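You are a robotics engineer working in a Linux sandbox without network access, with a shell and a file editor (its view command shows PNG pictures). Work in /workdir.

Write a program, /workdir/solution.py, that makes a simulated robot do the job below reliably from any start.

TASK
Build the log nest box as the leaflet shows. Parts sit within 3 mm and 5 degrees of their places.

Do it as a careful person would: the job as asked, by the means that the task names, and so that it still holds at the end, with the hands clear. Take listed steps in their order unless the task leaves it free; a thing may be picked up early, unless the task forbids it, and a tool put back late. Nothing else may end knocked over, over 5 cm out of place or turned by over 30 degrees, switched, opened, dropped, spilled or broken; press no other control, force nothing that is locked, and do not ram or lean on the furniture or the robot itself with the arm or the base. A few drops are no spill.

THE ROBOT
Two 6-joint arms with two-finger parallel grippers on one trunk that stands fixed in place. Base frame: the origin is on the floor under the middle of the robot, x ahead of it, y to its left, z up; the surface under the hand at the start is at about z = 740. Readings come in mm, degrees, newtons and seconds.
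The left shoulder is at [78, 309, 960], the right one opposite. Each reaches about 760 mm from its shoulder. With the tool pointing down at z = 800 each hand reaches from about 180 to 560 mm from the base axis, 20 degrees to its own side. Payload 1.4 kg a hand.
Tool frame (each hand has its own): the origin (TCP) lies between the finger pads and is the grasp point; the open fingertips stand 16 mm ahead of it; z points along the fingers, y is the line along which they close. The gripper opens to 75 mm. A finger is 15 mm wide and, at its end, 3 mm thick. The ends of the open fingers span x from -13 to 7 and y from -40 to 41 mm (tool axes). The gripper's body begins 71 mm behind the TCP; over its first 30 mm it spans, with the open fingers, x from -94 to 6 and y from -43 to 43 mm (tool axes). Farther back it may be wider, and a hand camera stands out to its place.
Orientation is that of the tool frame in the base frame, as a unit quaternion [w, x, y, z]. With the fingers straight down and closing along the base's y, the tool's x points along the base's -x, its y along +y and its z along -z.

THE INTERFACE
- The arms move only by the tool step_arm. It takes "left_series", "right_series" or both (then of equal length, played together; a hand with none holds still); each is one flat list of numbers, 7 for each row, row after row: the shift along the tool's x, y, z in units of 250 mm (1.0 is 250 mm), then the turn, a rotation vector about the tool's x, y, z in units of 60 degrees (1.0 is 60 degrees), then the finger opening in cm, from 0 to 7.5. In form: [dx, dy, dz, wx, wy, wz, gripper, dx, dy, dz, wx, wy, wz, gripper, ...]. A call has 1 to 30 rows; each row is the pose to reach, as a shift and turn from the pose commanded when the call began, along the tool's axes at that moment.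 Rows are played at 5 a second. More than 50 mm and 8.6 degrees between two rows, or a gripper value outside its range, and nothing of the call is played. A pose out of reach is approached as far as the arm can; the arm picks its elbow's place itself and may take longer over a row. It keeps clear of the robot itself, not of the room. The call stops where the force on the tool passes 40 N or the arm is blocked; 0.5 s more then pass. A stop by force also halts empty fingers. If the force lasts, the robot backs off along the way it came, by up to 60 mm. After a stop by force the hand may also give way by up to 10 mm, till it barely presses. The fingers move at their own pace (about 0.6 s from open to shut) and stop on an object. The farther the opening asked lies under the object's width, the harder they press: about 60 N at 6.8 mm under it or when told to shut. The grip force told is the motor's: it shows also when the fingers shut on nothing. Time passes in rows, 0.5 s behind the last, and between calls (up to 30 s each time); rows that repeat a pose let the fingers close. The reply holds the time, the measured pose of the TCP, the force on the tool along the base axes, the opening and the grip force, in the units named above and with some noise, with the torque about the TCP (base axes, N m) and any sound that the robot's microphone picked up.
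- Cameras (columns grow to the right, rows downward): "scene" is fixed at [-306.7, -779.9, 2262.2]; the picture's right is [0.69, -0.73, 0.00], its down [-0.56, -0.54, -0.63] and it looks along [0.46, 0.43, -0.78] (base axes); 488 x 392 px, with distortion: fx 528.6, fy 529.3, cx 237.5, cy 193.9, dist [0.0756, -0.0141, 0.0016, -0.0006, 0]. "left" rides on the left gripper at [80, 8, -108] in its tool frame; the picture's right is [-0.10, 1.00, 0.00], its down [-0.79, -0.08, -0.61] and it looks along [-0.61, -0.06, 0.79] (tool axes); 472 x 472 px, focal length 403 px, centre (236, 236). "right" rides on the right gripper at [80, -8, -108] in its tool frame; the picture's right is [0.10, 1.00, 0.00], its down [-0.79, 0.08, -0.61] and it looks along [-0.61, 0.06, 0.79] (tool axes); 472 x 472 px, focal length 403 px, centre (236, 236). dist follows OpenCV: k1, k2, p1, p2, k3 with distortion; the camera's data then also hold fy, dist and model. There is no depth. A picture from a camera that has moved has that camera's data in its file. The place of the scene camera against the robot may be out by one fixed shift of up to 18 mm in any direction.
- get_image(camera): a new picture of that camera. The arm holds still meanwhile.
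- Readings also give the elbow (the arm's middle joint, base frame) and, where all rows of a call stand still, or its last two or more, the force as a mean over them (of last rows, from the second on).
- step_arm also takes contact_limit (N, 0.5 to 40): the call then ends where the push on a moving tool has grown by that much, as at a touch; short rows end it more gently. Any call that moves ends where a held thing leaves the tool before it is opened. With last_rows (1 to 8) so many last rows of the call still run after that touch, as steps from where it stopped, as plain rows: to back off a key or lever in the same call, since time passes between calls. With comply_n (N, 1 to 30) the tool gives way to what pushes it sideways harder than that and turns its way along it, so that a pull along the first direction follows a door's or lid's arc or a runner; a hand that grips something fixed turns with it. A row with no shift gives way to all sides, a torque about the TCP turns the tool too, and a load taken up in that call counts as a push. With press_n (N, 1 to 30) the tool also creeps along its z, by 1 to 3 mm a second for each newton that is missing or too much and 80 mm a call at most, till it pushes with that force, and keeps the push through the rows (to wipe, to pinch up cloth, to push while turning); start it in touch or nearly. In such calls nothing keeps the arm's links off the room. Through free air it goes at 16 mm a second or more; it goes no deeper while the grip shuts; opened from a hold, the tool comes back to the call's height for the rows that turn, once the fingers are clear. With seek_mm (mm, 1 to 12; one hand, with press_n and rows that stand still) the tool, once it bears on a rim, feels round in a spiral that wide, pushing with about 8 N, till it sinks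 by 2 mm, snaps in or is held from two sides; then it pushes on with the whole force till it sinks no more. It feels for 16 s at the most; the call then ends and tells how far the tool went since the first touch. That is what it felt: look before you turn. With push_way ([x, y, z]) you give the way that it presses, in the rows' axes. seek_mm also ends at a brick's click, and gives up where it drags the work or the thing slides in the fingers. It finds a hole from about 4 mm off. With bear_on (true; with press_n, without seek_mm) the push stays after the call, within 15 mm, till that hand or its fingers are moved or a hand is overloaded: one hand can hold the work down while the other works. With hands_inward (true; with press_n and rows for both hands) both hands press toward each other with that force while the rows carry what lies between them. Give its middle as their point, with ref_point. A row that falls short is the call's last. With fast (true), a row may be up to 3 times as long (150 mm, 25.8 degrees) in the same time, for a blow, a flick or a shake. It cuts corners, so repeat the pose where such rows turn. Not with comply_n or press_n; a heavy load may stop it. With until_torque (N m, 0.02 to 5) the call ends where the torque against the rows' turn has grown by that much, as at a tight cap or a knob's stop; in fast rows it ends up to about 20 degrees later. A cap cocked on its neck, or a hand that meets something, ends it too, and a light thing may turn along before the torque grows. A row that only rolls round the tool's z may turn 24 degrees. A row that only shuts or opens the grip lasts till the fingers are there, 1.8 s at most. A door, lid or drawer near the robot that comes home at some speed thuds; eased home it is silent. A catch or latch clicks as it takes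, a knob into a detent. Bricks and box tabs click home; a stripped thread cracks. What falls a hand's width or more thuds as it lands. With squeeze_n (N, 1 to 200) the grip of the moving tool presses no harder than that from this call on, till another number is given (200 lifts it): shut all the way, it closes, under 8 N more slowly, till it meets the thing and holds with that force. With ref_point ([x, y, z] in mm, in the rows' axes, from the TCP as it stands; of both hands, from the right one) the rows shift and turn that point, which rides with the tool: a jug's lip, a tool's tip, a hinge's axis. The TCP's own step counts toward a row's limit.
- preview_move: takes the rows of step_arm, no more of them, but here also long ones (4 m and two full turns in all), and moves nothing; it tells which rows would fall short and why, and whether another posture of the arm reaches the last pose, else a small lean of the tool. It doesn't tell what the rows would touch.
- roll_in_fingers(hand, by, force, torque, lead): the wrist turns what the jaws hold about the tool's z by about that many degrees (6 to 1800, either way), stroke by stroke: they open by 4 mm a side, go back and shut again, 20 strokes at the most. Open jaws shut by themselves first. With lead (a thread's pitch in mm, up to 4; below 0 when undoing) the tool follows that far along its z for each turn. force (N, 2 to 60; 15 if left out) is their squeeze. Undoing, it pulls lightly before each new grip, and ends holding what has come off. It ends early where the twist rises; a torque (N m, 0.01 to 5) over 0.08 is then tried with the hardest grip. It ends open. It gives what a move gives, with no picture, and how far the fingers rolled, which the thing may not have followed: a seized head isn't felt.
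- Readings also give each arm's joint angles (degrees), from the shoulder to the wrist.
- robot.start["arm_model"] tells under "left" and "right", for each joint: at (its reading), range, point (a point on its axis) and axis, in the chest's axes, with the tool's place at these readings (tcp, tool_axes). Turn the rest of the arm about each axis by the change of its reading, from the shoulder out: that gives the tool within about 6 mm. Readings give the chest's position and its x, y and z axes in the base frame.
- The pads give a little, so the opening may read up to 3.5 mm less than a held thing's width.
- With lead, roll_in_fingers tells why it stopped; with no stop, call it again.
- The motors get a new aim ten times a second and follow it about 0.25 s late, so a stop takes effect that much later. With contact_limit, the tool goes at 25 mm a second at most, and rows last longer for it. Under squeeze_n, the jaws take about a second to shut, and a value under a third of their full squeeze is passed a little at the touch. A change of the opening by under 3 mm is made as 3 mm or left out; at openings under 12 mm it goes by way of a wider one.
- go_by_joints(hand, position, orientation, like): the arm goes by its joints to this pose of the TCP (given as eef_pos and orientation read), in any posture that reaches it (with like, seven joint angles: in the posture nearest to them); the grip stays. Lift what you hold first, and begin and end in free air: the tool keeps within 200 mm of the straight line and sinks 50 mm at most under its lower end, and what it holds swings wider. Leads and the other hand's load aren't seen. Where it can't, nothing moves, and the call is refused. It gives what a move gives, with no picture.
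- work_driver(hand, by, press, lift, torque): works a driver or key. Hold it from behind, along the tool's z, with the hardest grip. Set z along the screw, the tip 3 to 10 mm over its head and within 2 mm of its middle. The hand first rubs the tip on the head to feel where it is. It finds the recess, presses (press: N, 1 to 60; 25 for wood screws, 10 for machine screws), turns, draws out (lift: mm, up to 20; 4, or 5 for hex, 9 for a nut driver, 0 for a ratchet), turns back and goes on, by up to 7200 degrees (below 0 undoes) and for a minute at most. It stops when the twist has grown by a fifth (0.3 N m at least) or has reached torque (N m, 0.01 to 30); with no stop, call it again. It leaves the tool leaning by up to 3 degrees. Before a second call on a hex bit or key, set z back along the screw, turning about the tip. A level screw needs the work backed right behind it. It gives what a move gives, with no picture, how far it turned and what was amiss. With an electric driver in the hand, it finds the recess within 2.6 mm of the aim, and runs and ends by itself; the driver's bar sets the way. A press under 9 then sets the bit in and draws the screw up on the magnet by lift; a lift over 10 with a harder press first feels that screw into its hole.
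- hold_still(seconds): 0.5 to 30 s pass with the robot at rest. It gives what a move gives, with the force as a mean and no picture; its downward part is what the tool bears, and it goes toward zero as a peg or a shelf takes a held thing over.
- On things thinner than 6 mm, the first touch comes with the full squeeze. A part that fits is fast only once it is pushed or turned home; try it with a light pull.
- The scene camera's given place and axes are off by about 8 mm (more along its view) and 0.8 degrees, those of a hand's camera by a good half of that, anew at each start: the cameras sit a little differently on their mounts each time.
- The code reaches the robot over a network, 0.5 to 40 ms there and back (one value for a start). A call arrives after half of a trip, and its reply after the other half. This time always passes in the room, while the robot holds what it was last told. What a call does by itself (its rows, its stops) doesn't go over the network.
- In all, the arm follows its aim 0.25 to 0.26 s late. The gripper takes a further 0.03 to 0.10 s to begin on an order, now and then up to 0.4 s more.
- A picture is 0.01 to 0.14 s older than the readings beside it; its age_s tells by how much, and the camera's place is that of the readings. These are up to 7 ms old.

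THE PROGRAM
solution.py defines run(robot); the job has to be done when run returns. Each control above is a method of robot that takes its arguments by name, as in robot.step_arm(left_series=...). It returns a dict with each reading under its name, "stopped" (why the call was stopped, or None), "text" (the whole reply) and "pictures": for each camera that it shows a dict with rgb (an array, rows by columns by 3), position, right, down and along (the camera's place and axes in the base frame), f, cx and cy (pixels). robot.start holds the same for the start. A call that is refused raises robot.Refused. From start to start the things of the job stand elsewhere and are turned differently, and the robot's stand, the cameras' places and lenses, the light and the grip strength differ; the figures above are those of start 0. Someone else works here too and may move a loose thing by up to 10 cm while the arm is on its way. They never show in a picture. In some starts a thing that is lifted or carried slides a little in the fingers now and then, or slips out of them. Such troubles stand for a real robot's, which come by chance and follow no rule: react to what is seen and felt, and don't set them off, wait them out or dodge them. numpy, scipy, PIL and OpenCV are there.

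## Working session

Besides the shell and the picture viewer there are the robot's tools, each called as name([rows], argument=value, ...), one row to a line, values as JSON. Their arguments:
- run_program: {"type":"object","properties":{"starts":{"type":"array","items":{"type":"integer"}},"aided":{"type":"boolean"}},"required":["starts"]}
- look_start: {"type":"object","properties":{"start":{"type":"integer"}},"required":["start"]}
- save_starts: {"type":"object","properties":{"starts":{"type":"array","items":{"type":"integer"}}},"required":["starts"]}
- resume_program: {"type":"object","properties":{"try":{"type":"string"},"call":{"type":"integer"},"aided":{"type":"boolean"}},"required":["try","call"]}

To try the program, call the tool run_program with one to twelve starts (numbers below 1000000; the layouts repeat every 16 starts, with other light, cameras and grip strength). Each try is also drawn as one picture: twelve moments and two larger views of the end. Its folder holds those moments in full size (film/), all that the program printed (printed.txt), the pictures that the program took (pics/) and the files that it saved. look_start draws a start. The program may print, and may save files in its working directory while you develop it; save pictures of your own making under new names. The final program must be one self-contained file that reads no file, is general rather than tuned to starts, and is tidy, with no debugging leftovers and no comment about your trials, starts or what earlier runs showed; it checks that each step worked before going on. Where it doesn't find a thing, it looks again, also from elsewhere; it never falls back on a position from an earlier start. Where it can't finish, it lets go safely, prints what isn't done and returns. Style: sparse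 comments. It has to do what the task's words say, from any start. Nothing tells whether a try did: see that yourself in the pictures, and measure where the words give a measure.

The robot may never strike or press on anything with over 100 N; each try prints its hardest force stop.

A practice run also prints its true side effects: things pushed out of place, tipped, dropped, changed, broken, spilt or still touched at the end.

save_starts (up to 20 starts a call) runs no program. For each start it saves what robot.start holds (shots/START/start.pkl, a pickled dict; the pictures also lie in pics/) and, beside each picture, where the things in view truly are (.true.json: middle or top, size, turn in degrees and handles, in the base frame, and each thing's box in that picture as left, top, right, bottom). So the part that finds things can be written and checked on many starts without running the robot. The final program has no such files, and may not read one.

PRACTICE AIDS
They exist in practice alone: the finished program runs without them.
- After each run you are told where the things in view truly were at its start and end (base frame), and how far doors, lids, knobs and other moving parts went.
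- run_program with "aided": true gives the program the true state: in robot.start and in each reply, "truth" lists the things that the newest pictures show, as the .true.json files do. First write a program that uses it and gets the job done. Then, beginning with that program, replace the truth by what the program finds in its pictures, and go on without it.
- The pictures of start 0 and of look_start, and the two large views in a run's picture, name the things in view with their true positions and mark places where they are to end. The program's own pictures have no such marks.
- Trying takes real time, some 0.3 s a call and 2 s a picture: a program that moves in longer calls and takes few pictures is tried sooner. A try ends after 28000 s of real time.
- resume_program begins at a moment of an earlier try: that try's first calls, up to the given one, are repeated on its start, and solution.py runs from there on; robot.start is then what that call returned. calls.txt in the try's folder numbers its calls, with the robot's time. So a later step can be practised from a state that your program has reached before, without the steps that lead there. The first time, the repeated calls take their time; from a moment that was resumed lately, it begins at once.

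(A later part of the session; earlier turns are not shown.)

run_program(starts=[116,119,127,112,132,123,126,113,114,115,117,118], aided=true)

```text
start 116: the program ran to its end; ended at 1316 s after 668 calls; force stops 0; side effects: none; picture: runs/021_start116/film.png
truly, at the start (base frame, mm): nest box floor middle [575.0, 44.0, 755.0], turned -93.0 degrees; long log middle [350.0, 242.0, 754.0], turned -87.0 degrees; long log middle [396.0, 267.0, 754.0], turned -93.0 degrees; short log middle [584.0, -78.0, 754.0], turned 176.0 degrees; short log middle [445.0, -151.0, 754.0], turned -6.0 degrees; long log middle [450.0, 241.0, 754.0], turned -91.0 degrees; long log middle [568.0, 241.0, 754.0], turned -84.0 degrees; short log middle [431.0, -196.0, 754.0], turned 0.0 degrees; short log middle [530.0, -439.0, 754.0], turned 4.0 degrees; long log middle [709.0, 71.0, 754.0], turned 90.0 degrees; long log middle [619.0, 262.0, 754.0], turned -92.0 degrees; short log middle [462.0, -245.0, 754.0], turned 2.0 degrees; short log middle [410.0, -337.0, 754.0], turned 35.0 degrees; long log middle [716.0, 275.0, 754.0], turned -50.0 degrees; long log middle [374.0, -27.0, 754.0], turned 76.0 degrees; holed gable middle [478.0, 498.0, 772.0], turned -35.0 degrees
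truly, at the end (base frame, mm): nest box floor middle [444.0, 49.0, 755.0], turned -89.0 degrees; long log middle [443.0, 101.0, 770.0], turned 1.0 degrees; long log middle [444.0, -3.0, 798.0], turned -179.0 degrees; short log middle [506.0, 51.0, 839.0], turned -89.0 degrees; short log middle [506.0, 49.0, 784.0], turned 91.0 degrees; long log middle [445.0, -3.0, 770.0], turned -179.0 degrees; long log middle [443.0, 101.0, 798.0], turned 1.0 degrees; short log middle [382.0, 47.0, 784.0], turned 91.0 degrees; short log middle [382.0, 49.0, 839.0], turned 91.0 degrees; long log middle [445.0, -2.0, 853.0], turned -179.0 degrees; long log middle [443.0, 101.0, 825.0], turned 1.0 degrees; short log middle [506.0, 50.0, 812.0], turned 91.0 degrees; short log middle [382.0, 48.0, 812.0], turned 91.0 degrees; long log middle [443.0, 102.0, 853.0], turned 1.0 degrees; long log middle [444.0, -3.0, 825.0], turned 1.0 degrees; holed gable middle [382.0, 48.0, 885.0], turned -89.0 degrees
The nest box is built.

start 119: the program ran to its end; ended at 1702 s after 770 calls; force stops 0; side effects: none; picture: runs/021_start119/film.png
truly, at the start (base frame, mm): nest box floor middle [616.0, -115.0, 755.0], turned -96.0 degrees; long log middle [388.0, 144.0, 754.0], turned -99.0 degrees; long log middle [417.0, 397.0, 754.0], turned 34.0 degrees; short log middle [440.0, -318.0, 754.0], turned -127.0 degrees; short log middle [402.0, -212.0, 754.0], turned -2.0 degrees; long log middle [330.0, 190.0, 754.0], turned -91.0 degrees; long log middle [478.0, 160.0, 754.0], turned -66.0 degrees; short log middle [485.0, -655.0, 754.0], turned 128.0 degrees; short log middle [434.0, -415.0, 754.0], turned -6.0 degrees; long log middle [566.0, 138.0, 754.0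], turned -92.0 degrees; long log middle [627.0, 140.0, 754.0], turned -88.0 degrees; short log middle [413.0, -457.0, 754.0], turned 0.0 degrees; short log middle [527.0, -510.0, 754.0], turned 0.0 degrees; long log middle [684.0, 103.0, 754.0], turned -89.0 degrees; long log middle [378.0, -54.0, 754.0], turned -83.0 degrees; holed gable middle [606.0, 319.0, 772.0], turned -163.0 degrees
truly, at the end (base frame, mm): nest box floor middle [435.0, -50.0, 755.0], turned -92.0 degrees; long log middle [433.0, -102.0, 770.0], turned 178.0 degrees; long log middle [417.0, 398.0, 754.0], turned 34.0 degrees; short log middle [373.0, -49.0, 784.0], turned -92.0 degrees; short log middle [497.0, -52.0, 784.0], turned 88.0 degrees; long log middle [446.0, 281.0, 754.0], turned 0.0 degrees; long log middle [478.0, 160.0, 754.0], turned -66.0 degrees; short log middle [485.0, -655.0, 754.0], turned 128.0 degrees; short log middle [434.0, -415.0, 754.0], turned -6.0 degrees; long log middle [437.0, 2.0, 770.0], turned -2.0 degrees; long log middle [621.0, 142.0, 754.0], turned -88.0 degrees; short log middle [413.0, -457.0, 754.0], turned 0.0 degrees; short log middle [527.0, -510.0, 754.0], turned 0.0 degrees; long log middle [645.0, 111.0, 749.0], turned -88.0 degrees; long log middle [425.0, 333.0, 754.0], turned 0.0 degrees; holed gable middle [607.0, 319.0, 772.0], turned -163.0 degrees
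Stopped: the long log 3 could not be seated.
Not done: long log 3, long log 4, short log 3, short log 4, long log 5, long log 6, short log 5, short log 6, long log 7, long log 8, plain gable, holed gable, ridge log, roof.

start 127: the program ran to its end; ended at 1415 s after 646 calls; force stops 0; side effects: none; picture: runs/021_start127/film.png
truly, at the start (base frame, mm): nest box floor middle [567.0, 91.0, 755.0], turned -84.0 degrees; long log middle [358.0, 354.0, 754.0], turned -96.0 degrees; long log middle [417.0, 294.0, 754.0], turned -81.0 degrees; short log middle [417.0, -55.0, 754.0], turned -6.0 degrees; short log middle [437.0, -116.0, 754.0], turned -8.0 degrees; long log middle [479.0, 328.0, 754.0], turned -85.0 degrees; long log middle [531.0, 299.0, 754.0], turned -97.0 degrees; short log middle [452.0, -211.0, 754.0], turned 4.0 degrees; short log middle [440.0, -405.0, 754.0], turned -148.0 degrees; long log middle [619.0, 333.0, 754.0], turned -78.0 degrees; long log middle [729.0, 118.0, 754.0], turned 87.0 degrees; short log middle [453.0, -260.0, 754.0], turned 6.0 degrees; short log middle [473.0, -319.0, 754.0], turned 9.0 degrees; long log middle [725.0, 328.0, 754.0], turned -85.0 degrees; long log middle [364.0, 67.0, 754.0], turned -84.0 degrees; holed gable middle [439.0, 500.0, 772.0], turned 162.0 degrees
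truly, at the end (base frame, mm): nest box floor middle [431.0, 48.0, 755.0], turned -89.0 degrees; long log middle [429.0, 100.0, 798.0], turned -179.0 degrees; long log middle [429.0, 100.0, 770.0], turned -179.0 degrees; short log middle [370.0, 47.0, 840.0], turned 91.0 degrees; short log middle [492.0, 49.0, 784.0], turned 91.0 degrees; long log middle [430.0, 100.0, 826.0], turned 1.0 degrees; long log middle [432.0, -4.0, 798.0], turned -179.0 degrees; short log middle [368.0, 46.0, 784.0], turned 91.0 degrees; short log middle [494.0, 50.0, 840.0], turned -89.0 degrees; long log middle [433.0, -4.0, 826.0], turned -179.0 degrees; long log middle [672.0, 168.0, 749.0], turned 94.0 degrees; short log middle [493.0, 50.0, 812.0], turned 91.0 degrees; short log middle [369.0, 46.0, 812.0], turned 91.0 degrees; long log middle [433.0, -3.0, 854.0], turned 1.0 degrees; long log middle [432.0, -4.0, 770.0], turned -179.0 degrees; holed gable middle [439.0, 500.0, 772.0], turned 162.0 degrees
Stopped: the long log 8 could not be seated.
Not done: long log 8, plain gable, holed gable, ridge log, roof.

start 112: the program ran to its end; ended at 1138 s after 592 calls; force stops 0; side effects: none; picture: runs/021_start112/film.png
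truly, at the start (base frame, mm): nest box floor middle [591.0, 58.0, 755.0], turned 94.0 degrees; long log middle [373.0, 283.0, 754.0], turned -78.0 degrees; long log middle [428.0, 264.0, 754.0], turned -90.0 degrees; short log middle [576.0, -117.0, 754.0], turned -5.0 degrees; short log middle [443.0, -163.0, 754.0], turned -1.0 degrees; long log middle [488.0, 268.0, 754.0], turned -92.0 degrees; long log middle [530.0, 275.0, 754.0], turned -91.0 degrees; short log middle [501.0, -232.0, 754.0], turned -24.0 degrees; short log middle [467.0, -460.0, 754.0], turned 163.0 degrees; long log middle [583.0, 306.0, 754.0], turned -91.0 degrees; long log middle [754.0, 235.0, 754.0], turned 102.0 degrees; short log middle [459.0, -311.0, 754.0], turned 4.0 degrees; short log middle [454.0, -387.0, 754.0], turned 13.0 degrees; long log middle [661.0, 353.0, 754.0], turned -96.0 degrees; long log middle [360.0, 27.0, 754.0], turned -85.0 degrees; holed gable middle [453.0, 433.0, 772.0], turned 28.0 degrees
truly, at the end (base frame, mm): nest box floor middle [447.0, 18.0, 755.0], turned 90.0 degrees; long log middle [447.0, 70.0, 798.0], turned 0.0 degrees; long log middle [447.0, -34.0, 770.0], turned -180.0 degrees; short log middle [509.0, 19.0, 784.0], turned 90.0 degrees; long log middle [446.0, 70.0, 770.0], turned -180.0 degrees; long log middle [447.0, -34.0, 798.0], turned 180.0 degrees; short log middle [510.0, 18.0, 812.0], turned 90.0 degrees; short log middle [461.0, -200.0, 754.0], turned -166.0 degrees; long log middle [448.0, -35.0, 828.0], turned 180.0 degrees; long log middle [754.0, 235.0, 754.0], turned 102.0 degrees; short log middle [385.0, 18.0, 812.0], turned 90.0 degrees; short log middle [491.0, -91.0, 802.0], turned 98.0 degrees; long log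 middle [661.0, 353.0, 754.0], turned -96.0 degrees; long log middle [447.0, 70.0, 826.0], turned 0.0 degrees; holed gable middle [453.0, 433.0, 772.0], turned 28.0 degrees; plain gable middle [739.0, 483.0, 772.0], turned 110.0 degrees
Stopped: the long log 5 could not be seated.
Not done: long log 5, short log 5, short log 6, long log 7, long log 8, plain gable, holed gable, ridge log, roof.

start 132: the program ran to its end; ended at 1523 s after 725 calls; force stops 0; side effects: none; picture: runs/021_start132/film.png
truly, at the start (base frame, mm): nest box floor middle [575.0, 44.0, 755.0], turned -93.0 degrees; long log middle [350.0, 242.0, 754.0], turned -87.0 degrees; long log middle [396.0, 267.0, 754.0], turned -93.0 degrees; short log middle [584.0, -78.0, 754.0], turned 176.0 degrees; short log middle [445.0, -151.0, 754.0], turned -6.0 degrees; long log middle [450.0, 241.0, 754.0], turned -91.0 degrees; long log middle [568.0, 241.0, 754.0], turned -84.0 degrees; short log middle [431.0, -196.0, 754.0], turned 0.0 degrees; short log middle [530.0, -439.0, 754.0], turned 4.0 degrees; long log middle [709.0, 71.0, 754.0], turned 90.0 degrees; long log middle [619.0, 262.0, 754.0], turned -92.0 degrees; short log middle [462.0, -245.0, 754.0], turned 2.0 degrees; short log middle [410.0, -337.0, 754.0], turned 35.0 degrees; long log middle [716.0, 275.0, 754.0], turned -50.0 degrees; long log middle [374.0, -27.0, 754.0], turned 76.0 degrees; holed gable middle [478.0, 498.0, 772.0], turned -35.0 degrees
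truly, at the end (base frame, mm): nest box floor middle [451.0, 48.0, 755.0], turned -89.0 degrees; long log middle [451.0, -4.0, 770.0], turned 1.0 degrees; long log middle [449.0, 99.0, 798.0], turned -179.0 degrees; short log middle [512.0, 49.0, 784.0], turned -89.0 degrees; short log middle [388.0, 46.0, 784.0], turned 91.0 degrees; long log middle [449.0, 100.0, 770.0], turned -179.0 degrees; long log middle [451.0, -5.0, 798.0], turned 1.0 degrees; short log middle [512.0, 49.0, 812.0], turned 91.0 degrees; short log middle [388.0, 46.0, 839.0], turned 92.0 degrees; long log middle [452.0, -4.0, 853.0], turned 2.0 degrees; long log middle [451.0, -5.0, 825.0], turned 2.0 degrees; short log middle [388.0, 46.0, 812.0], turned 91.0 degrees; long log middle [448.0, 100.0, 853.0], turned 2.0 degrees; long log middle [449.0, 99.0, 825.0], turned 1.0 degrees; holed gable middle [388.0, 45.0, 885.0], turned -88.0 degrees; green roof middle [449.0, 47.0, 909.0], turned 92.0 degrees
The nest box is built.

start 123: the program ran to its end; ended at 1314 s after 642 calls; force stops 0; side effects: none; picture: runs/021_start123/film.png
truly, at the start (base frame, mm): nest box floor middle [543.0, 66.0, 755.0], turned -89.0 degrees; long log middle [359.0, 453.0, 754.0], turned 102.0 degrees; long log middle [339.0, 258.0, 754.0], turned 79.0 degrees; short log middle [396.0, -110.0, 754.0], turned -4.0 degrees; short log middle [391.0, -155.0, 754.0], turned -4.0 degrees; long log middle [434.0, 282.0, 754.0], turned -93.0 degrees; long log middle [490.0, 270.0, 754.0], turned -92.0 degrees; short log middle [388.0, -197.0, 754.0], turned 3.0 degrees; short log middle [377.0, -252.0, 754.0], turned -11.0 degrees; long log middle [579.0, 276.0, 754.0], turned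 -88.0 degrees; long log middle [694.0, 243.0, 754.0], turned 79.0 degrees; short log middle [524.0, -170.0, 754.0], turned -112.0 degrees; short log middle [413.0, -425.0, 754.0], turned -150.0 degrees; long log middle [627.0, 280.0, 754.0], turned -84.0 degrees; long log middle [316.0, 61.0, 754.0], turned -80.0 degrees; holed gable middle [546.0, 437.0, 772.0], turned -5.0 degrees
truly, at the end (base frame, mm): nest box floor middle [416.0, 47.0, 755.0], turned -88.0 degrees; long log middle [414.0, 99.0, 825.0], turned 2.0 degrees; long log middle [417.0, -6.0, 770.0], turned 2.0 degrees; short log middle [478.0, 48.0, 784.0], turned -89.0 degrees; short log middle [354.0, 45.0, 784.0], turned 91.0 degrees; long log middle [417.0, -6.0, 798.0], turned -179.0 degrees; long log middle [415.0, 98.0, 770.0], turned -178.0 degrees; short log middle [354.0, 44.0, 812.0], turned 92.0 degrees; short log middle [478.0, 49.0, 839.0], turned 92.0 degrees; long log middle [414.0, 98.0, 798.0], turned -179.0 degrees; long log middle [415.0, 99.0, 853.0], turned -178.0 degrees; short log middle [478.0, 48.0, 812.0], turned -88.0 degrees; short log middle [354.0, 45.0, 839.0], turned -88.0 degrees; long log middle [418.0, -5.0, 853.0], turned 2.0 degrees; long log middle [417.0, -5.0, 825.0], turned -178.0 degrees; holed gable middle [354.0, 45.0, 885.0], turned -88.0 degrees
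The nest box is built.

start 126: the program ran to its end; ended at 1516 s after 729 calls; force stops 0; side effects: none; picture: runs/021_start126/film.png
truly, at the start (base frame, mm): nest box floor middle [430.0, 100.0, 755.0], turned -90.0 degrees; long log middle [301.0, 441.0, 754.0], turned -180.0 degrees; long log middle [242.0, 326.0, 754.0], turned -104.0 degrees; short log middle [403.0, -16.0, 754.0], turned -3.0 degrees; short log middle [277.0, -107.0, 754.0], turned -11.0 degrees; long log middle [299.0, 308.0, 754.0], turned -92.0 degrees; long log middle [375.0, 328.0, 754.0], turned -90.0 degrees; short log middle [316.0, -165.0, 754.0], turned 8.0 degrees; short log middle [275.0, -211.0, 754.0], turned -180.0 degrees; long log middle [433.0, 291.0, 754.0], turned 82.0 degrees; long log middle [373.0, 519.0, 754.0], turned 6.0 degrees; short log middle [332.0, -313.0, 754.0], turned 29.0 degrees; short log middle [306.0, -58.0, 754.0], turned 179.0 degrees; long log middle [527.0, 321.0, 754.0], turned -122.0 degrees; long log middle [209.0, 78.0, 754.0], turned -93.0 degrees; holed gable middle [221.0, 543.0, 772.0], turned 62.0 degrees
truly, at the end (base frame, mm): nest box floor middle [388.0, 65.0, 755.0], turned -90.0 degrees; long log middle [387.0, 13.0, 853.0], turned 179.0 degrees; long log middle [388.0, 12.0, 825.0], turned 179.0 degrees; short log middle [326.0, 64.0, 812.0], turned 89.0 degrees; short log middle [325.0, 64.0, 784.0], turned -90.0 degrees; long log middle [388.0, 116.0, 770.0], turned 180.0 degrees; long log middle [387.0, 12.0, 798.0], turned 180.0 degrees; short log middle [449.0, 64.0, 784.0], turned 90.0 degrees; short log middle [326.0, 65.0, 839.0], turned -91.0 degrees; long log middle [387.0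, 12.0, 770.0], turned 0.0 degrees; long log middle [388.0, 116.0, 825.0], turned -1.0 degrees; short log middle [450.0, 63.0, 812.0], turned 89.0 degrees; short log middle [450.0, 64.0, 839.0], turned -91.0 degrees; long log middle [388.0, 116.0, 798.0], turned 180.0 degrees; long log middle [389.0, 117.0, 853.0], turned -1.0 degrees; holed gable middle [326.0, 66.0, 885.0], turned -91.0 degrees
The nest box is built.

start 113: the program ran to its end; ended at 1593 s after 759 calls; force stops 0; side effects: none; picture: runs/021_start113/film.png
truly, at the start (base frame, mm): nest box floor middle [555.0, -40.0, 755.0], turned -88.0 degrees; long log middle [314.0, 244.0, 754.0], turned -109.0 degrees; long log middle [385.0, 201.0, 754.0], turned -96.0 degrees; short log middle [361.0, -130.0, 754.0], turned 3.0 degrees; short log middle [473.0, -192.0, 754.0], turned -20.0 degrees; long log middle [438.0, 220.0, 754.0], turned -91.0 degrees; long log middle [490.0, 205.0, 754.0], turned -87.0 degrees; short log middle [411.0, -269.0, 754.0], turned -1.0 degrees; short log middle [446.0, -348.0, 754.0], turned -9.0 degrees; long log middle [539.0, 204.0, 754.0], turned -88.0 degrees; long log middle [596.0, 252.0, 754.0], turned -96.0 degrees; short log middle [324.0, -424.0, 754.0], turned -103.0 degrees; short log middle [575.0, -513.0, 754.0], turned 168.0 degrees; long log middle [653.0, 187.0, 754.0], turned 93.0 degrees; long log middle [305.0, 47.0, 754.0], turned -96.0 degrees; holed gable middle [351.0, 443.0, 772.0], turned -127.0 degrees
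truly, at the end (base frame, mm): nest box floor middle [407.0, -28.0, 755.0], turned -92.0 degrees; long log middle [409.0, 24.0, 853.0], turned 178.0 degrees; long log middle [405.0, -80.0, 770.0], turned 178.0 degrees; short log middle [345.0, -27.0, 784.0], turned 88.0 degrees; short log middle [469.0, -30.0, 784.0], turned 88.0 degrees; long log middle [405.0, -80.0, 798.0], turned -2.0 degrees; long log middle [409.0, 24.0, 770.0], turned 178.0 degrees; short log middle [468.0, -31.0, 812.0], turned 88.0 degrees; short log middle [344.0, -26.0, 812.0], turned 88.0 degrees; long log middle [408.0, 23.0, 798.0], turned 178.0 degrees; long log middle [408.0, 24.0, 825.0], turned -3.0 degrees; short log middle [468.0, -31.0, 839.0], turned -92.0 degrees; short log middle [344.0, -25.0, 839.0], turned -92.0 degrees; long log middle [405.0, -80.0, 853.0], turned 178.0 degrees; long log middle [404.0, -80.0, 825.0], turned -3.0 degrees; holed gable middle [345.0, -25.0, 885.0], turned 88.0 degrees
The nest box is built.

start 114: the program ran to its end; ended at 1496 s after 719 calls; force stops 0; side effects: none; picture: runs/021_start114/film.png
truly, at the start (base frame, mm): nest box floor middle [523.0, -124.0, 755.0], turned 168.0 degrees; long log middle [510.0, 271.0, 754.0], turned 171.0 degrees; long log middle [316.0, 169.0, 754.0], turned -73.0 degrees; short log middle [384.0, -182.0, 754.0], turned 98.0 degrees; short log middle [345.0, -297.0, 754.0], turned 7.0 degrees; long log middle [390.0, 222.0, 754.0], turned -86.0 degrees; long log middle [437.0, 93.0, 754.0], turned -93.0 degrees; short log middle [363.0, -355.0, 754.0], turned -172.0 degrees; short log middle [358.0, -433.0, 754.0], turned 0.0 degrees; long log middle [662.0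, 123.0, 754.0], turned 100.0 degrees; long log middle [511.0, 144.0, 754.0], turned 100.0 degrees; short log middle [467.0, -586.0, 754.0], turned -91.0 degrees; short log middle [358.0, -528.0, 754.0], turned -22.0 degrees; long log middle [595.0, 140.0, 754.0], turned -92.0 degrees; long log middle [275.0, -66.0, 754.0], turned -71.0 degrees; holed gable middle [399.0, 404.0, 772.0], turned -23.0 degrees
truly, at the end (base frame, mm): nest box floor middle [373.0, 5.0, 755.0], turned -179.0 degrees; long log middle [425.0, 6.0, 798.0], turned 91.0 degrees; long log middle [424.0, 7.0, 825.0], turned -89.0 degrees; short log middle [371.0, 68.0, 839.0], turned 1.0 degrees; short log middle [373.0, -57.0, 784.0], turned 1.0 degrees; long log middle [321.0, 5.0, 770.0], turned -89.0 degrees; long log middle [321.0, 5.0, 798.0], turned 91.0 degrees; short log middle [372.0, 67.0, 784.0], turned -179.0 degrees; short log middle [373.0, -56.0, 812.0], turned 1.0 degrees; long log middle [319.0, 5.0, 853.0], turned 91.0 degrees; long log middle [425.0, 6.0, 770.0], turned 91.0 degrees; short log middle [373.0, -56.0, 839.0], turned 1.0 degrees; short log middle [371.0, 68.0, 812.0], turned 1.0 degrees; long log middle [423.0, 7.0, 853.0], turned -89.0 degrees; long log middle [320.0, 5.0, 825.0], turned -89.0 degrees; holed gable middle [371.0, 68.0, 885.0], turned 1.0 degrees
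The nest box is built.

start 115: the program ran to its end; ended at 1506 s after 713 calls; force stops 0; side effects: none; picture: runs/021_start115/film.png
truly, at the start (base frame, mm): nest box floor middle [455.0, 78.0, 755.0], turned -90.0 degrees; long log middle [281.0, 296.0, 754.0], turned -76.0 degrees; long log middle [586.0, 275.0, 754.0], turned 89.0 degrees; short log middle [358.0, -67.0, 754.0], turned -16.0 degrees; short log middle [325.0, -304.0, 754.0], turned 5.0 degrees; long log middle [313.0, 609.0, 754.0], turned 69.0 degrees; long log middle [411.0, 332.0, 754.0], turned -111.0 degrees; short log middle [348.0, -157.0, 754.0], turned 8.0 degrees; short log middle [362.0, -218.0, 754.0], turned -2.0 degrees; long log middle [486.0, 279.0, 754.0], turned 95.0 degrees; long log middle [547.0, 307.0, 754.0], turned -93.0 degrees; short log middle [338.0, -260.0, 754.0], turned 1.0 degrees; short log middle [453.0, -407.0, 754.0], turned 24.0 degrees; long log middle [632.0, 264.0, 754.0], turned -85.0 degrees; long log middle [314.0, 65.0, 754.0], turned 91.0 degrees; holed gable middle [453.0, 539.0, 772.0], turned 115.0 degrees
truly, at the end (base frame, mm): nest box floor middle [400.0, 56.0, 755.0], turned -90.0 degrees; long log middle [400.0, 108.0, 770.0], turned 1.0 degrees; long log middle [400.0, 108.0, 798.0], turned 0.0 degrees; short log middle [339.0, 56.0, 839.0], turned 90.0 degrees; short log middle [338.0, 56.0, 812.0], turned 90.0 degrees; long log middle [401.0, 4.0, 853.0], turned 0.0 degrees; long log middle [400.0, 4.0, 798.0], turned 180.0 degrees; short log middle [338.0, 56.0, 784.0], turned 90.0 degrees; long log middle [401.0, 4.0, 770.0], turned 1.0 degrees; long log middle [400.0, 5.0, 825.0], turned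 180.0 degrees; long log middle [400.0, 108.0, 853.0], turned 0.0 degrees; long log middle [401.0, 109.0, 825.0], turned 180.0 degrees; holed gable middle [338.0, 56.0, 885.0], turned -90.0 degrees; green roof middle [400.0, 56.0, 909.0], turned 90.0 degrees
The nest box is built.

start 117: the program ran to its end; ended at 1548 s after 746 calls; force stops 0; side effects: none; picture: runs/021_start117/film.png
truly, at the start (base frame, mm): nest box floor middle [480.0, 0.0, 755.0], turned -90.0 degrees; long log middle [290.0, 190.0, 754.0], turned -64.0 degrees; long log middle [383.0, 520.0, 754.0], turned -35.0 degrees; short log middle [449.0, -118.0, 754.0], turned 7.0 degrees; short log middle [336.0, -230.0, 754.0], turned 17.0 degrees; long log middle [381.0, 210.0, 754.0], turned -92.0 degrees; long log middle [422.0, 229.0, 754.0], turned -93.0 degrees; short log middle [526.0, -464.0, 754.0], turned 171.0 degrees; short log middle [365.0, -306.0, 754.0], turned 167.0 degrees; long log middle [462.0, 213.0, 754.0], turned 89.0 degrees; long log middle [535.0, 219.0, 754.0], turned -80.0 degrees; short log middle [338.0, -360.0, 754.0], turned 1.0 degrees; short log middle [328.0, -523.0, 754.0], turned 102.0 degrees; long log middle [615.0, 151.0, 754.0], turned -97.0 degrees; long log middle [271.0, -88.0, 754.0], turned -104.0 degrees; holed gable middle [350.0, 384.0, 772.0], turned -24.0 degrees
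truly, at the end (base frame, mm): nest box floor middle [413.0, -17.0, 755.0], turned -89.0 degrees; short log middle [352.0, -17.0, 839.0], turned 91.0 degrees; short log middle [476.0, -16.0, 839.0], turned -89.0 degrees; long log middle [413.0, 36.0, 853.0], turned 1.0 degrees; long log middle [413.0, 36.0, 825.0], turned -180.0 degrees; holed gable middle [352.0, -17.0, 885.0], turned -89.0 degrees; plain gable middle [476.0, -15.0, 885.0], turned 91.0 degrees; green roof middle [414.0, -16.0, 909.0], turned 91.0 degrees
The nest box is built.

start 118: the program ran to its end; ended at 1491 s after 706 calls; force stops 0; side effects: none; picture: runs/021_start118/film.png
truly, at the start (base frame, mm): nest box floor middle [471.0, -122.0, 755.0], turned -79.0 degrees; long log middle [218.0, 166.0, 754.0], turned -92.0 degrees; long log middle [266.0, 173.0, 754.0], turned -96.0 degrees; short log middle [292.0, -254.0, 754.0], turned 4.0 degrees; short log middle [341.0, -343.0, 754.0], turned -19.0 degrees; long log middle [321.0, 118.0, 754.0], turned -86.0 degrees; long log middle [370.0, 172.0, 754.0], turned -95.0 degrees; short log middle [279.0, -640.0, 754.0], turned 31.0 degrees; short log middle [312.0, -408.0, 754.0], turned -1.0 degrees; long log middle [451.0, 91.0, 754.0], turned -100.0 degrees; long log middle [522.0, 189.0, 754.0], turned -101.0 degrees; short log middle [259.0, -460.0, 754.0], turned -174.0 degrees; short log middle [269.0, -511.0, 754.0], turned -6.0 degrees; long log middle [584.0, 126.0, 754.0], turned -88.0 degrees; long log middle [230.0, -116.0, 754.0], turned -78.0 degrees; holed gable middle [269.0, 358.0, 772.0], turned -28.0 degrees
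truly, at the end (base frame, mm): nest box floor middle [402.0, -44.0, 755.0], turned -89.0 degrees; long log middle [401.0, 8.0, 853.0], turned 0.0 degrees; short log middle [339.0, -45.0, 784.0], turned 91.0 degrees; short log middle [463.0, -43.0, 784.0], turned 91.0 degrees; short log middle [464.0, -43.0, 839.0], turned -89.0 degrees; short log middle [463.0, -43.0, 812.0], turned 91.0 degrees; long log middle [400.0, 9.0, 798.0], turned -179.0 degrees; short log middle [339.0, -44.0, 812.0], turned -89.0 degrees; short log middle [339.0, -44.0, 839.0], turned 91.0 degrees; long log middle [401.0, 8.0, 825.0], turned 1.0 degrees; long log middle [401.0, 8.0, 770.0], turned 1.0 degrees; holed gable middle [340.0, -44.0, 885.0], turned -89.0 degrees; plain gable middle [464.0, -44.0, 885.0], turned -90.0 degrees; green roof middle [403.0, -44.0, 909.0], turned -90.0 degrees
The nest box is built.
```

```bash
cd /workdir; ls runs | tail -15; grep -h "TRIAL" runs/021_start*/notes.txt | head -20; grep -h TRIAL runs/021_start*/notes.txt | wc -l
```

```text
020_start109
020_start110
020_start111
021_start112
021_start113
021_start114
021_start115
021_start116
021_start117
021_start118
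021_start119
021_start123
021_start126
021_start127
021_start132
71 TRIAL long -2 1 above [-0.2 -0.   3.3 -0.2 -0.2  3.4] felt [-0.1 -0.7  1.3 -0.1 -0.5  0.8]
75 TRIAL long 4 2 above [ 0.2 -0.6 -4.3  0.2 -0.8 -3.9] felt [ 0.8 -0.1  0.8  0.8 -0.2  1. ]
95 TRIAL long 4 2 above [-0.5  0.2  0.5 -0.5  0.5  0.1] felt [ 1.  -0.4  0.7  1.   0.   0.6]
98 TRIAL long 4 1 above [ 0.1 -1.1 -0.4  0.1 -0.8 -0.3] felt [ 1.2 -0.   0.4  1.2  0.1  0.4]
118 TRIAL short 2 1 above [-1.6  1.3 -7.3 -1.6  1.  -8. ] felt [-1.4 -0.2  1.5 -1.4  0.1  1.1]
121 TRIAL short -2 1 above [0.9 0.3 5.2 0.9 0.4 5.1] felt [-1.  -1.2 -0.4 -1.  -1.2 -0.3]
142 TRIAL short 2 2 above [1.3 1.6 1.  1.3 0.9 1.2] felt [ 0.9  1.1  0.1  0.9  1.  -0.2]
145 TRIAL short 2 1 above [-0.2  1.9  0.4 -0.2  1.5  0.3] felt [0.2 1.  0.2 0.2 1.  0.3]
167 TRIAL long 6 1 above [0.3 1.1 1.5 0.3 1.4 1.3] felt [1.2 0.3 0.5 1.2 0.6 0.8]
171 TRIAL long 4 2 above [ 0.2 -1.3 -4.   0.2 -1.9 -3.4] felt [0.5 0.3 1.6 0.5 0.4 1. ]
190 TRIAL long -2 1 above [ 0.1 -0.7  1.7  0.1 -0.5  1.8] felt [-0.7  0.8  0.4 -0.7  1.2  0.3]
194 TRIAL long -2 2 above [0.1 0.3 1.  0.1 0.7 1.6] felt [0.3 0.5 0.5 0.3 0.3 0.8]
215 TRIAL short 6 2 above [ 1.6 -0.3  1.   1.6  0.   1. ] felt [ 0.7  0.2 -0.6  0.7  1.3 -0.2]
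219 TRIAL short 4 2 above [-1.6 -0.4 -2.7 -1.6 -0.9 -3. ] felt [-0.6  0.3  1.1 -0.6  1.   1.4]
263 TRIAL short 0 2 above [ 1.2 -0.9 -0.9  1.2 -0.9 -0.6] felt [ 0.8 -1.6 -0.2  0.8 -1.   0.1]
267 TRIAL short 6 2 above [ 0.1 -0.3 -1.2  0.1 -0.4 -0.9] felt [ 0.6 -1.3  0.7  0.6 -0.6  0.3]
290 TRIAL long 0 1 above [-2.4 -0.3  3.9 -2.4 -0.4  3.4] felt [-0.  -0.2  7.2 -0.  -0.2  6.8]
294 TRIAL long 4 2 above [ 1.4 -0.4 -5.1  1.4 -0.3 -4.1] felt [2.  1.3 0.5 2.  1.4 0.9]
321 TRIAL long 6 2 above [ 0.4 -0.3 -2.   0.4 -0.2 -2.2] felt [0.4 0.2 0.8 0.4 0.3 0.5]
325 TRIAL long 4 2 above [-1.   1.4 -2.4 -1.   1.4 -2.7] felt [0.9 0.4 0.5 0.9 0.5 0.3]
583
```

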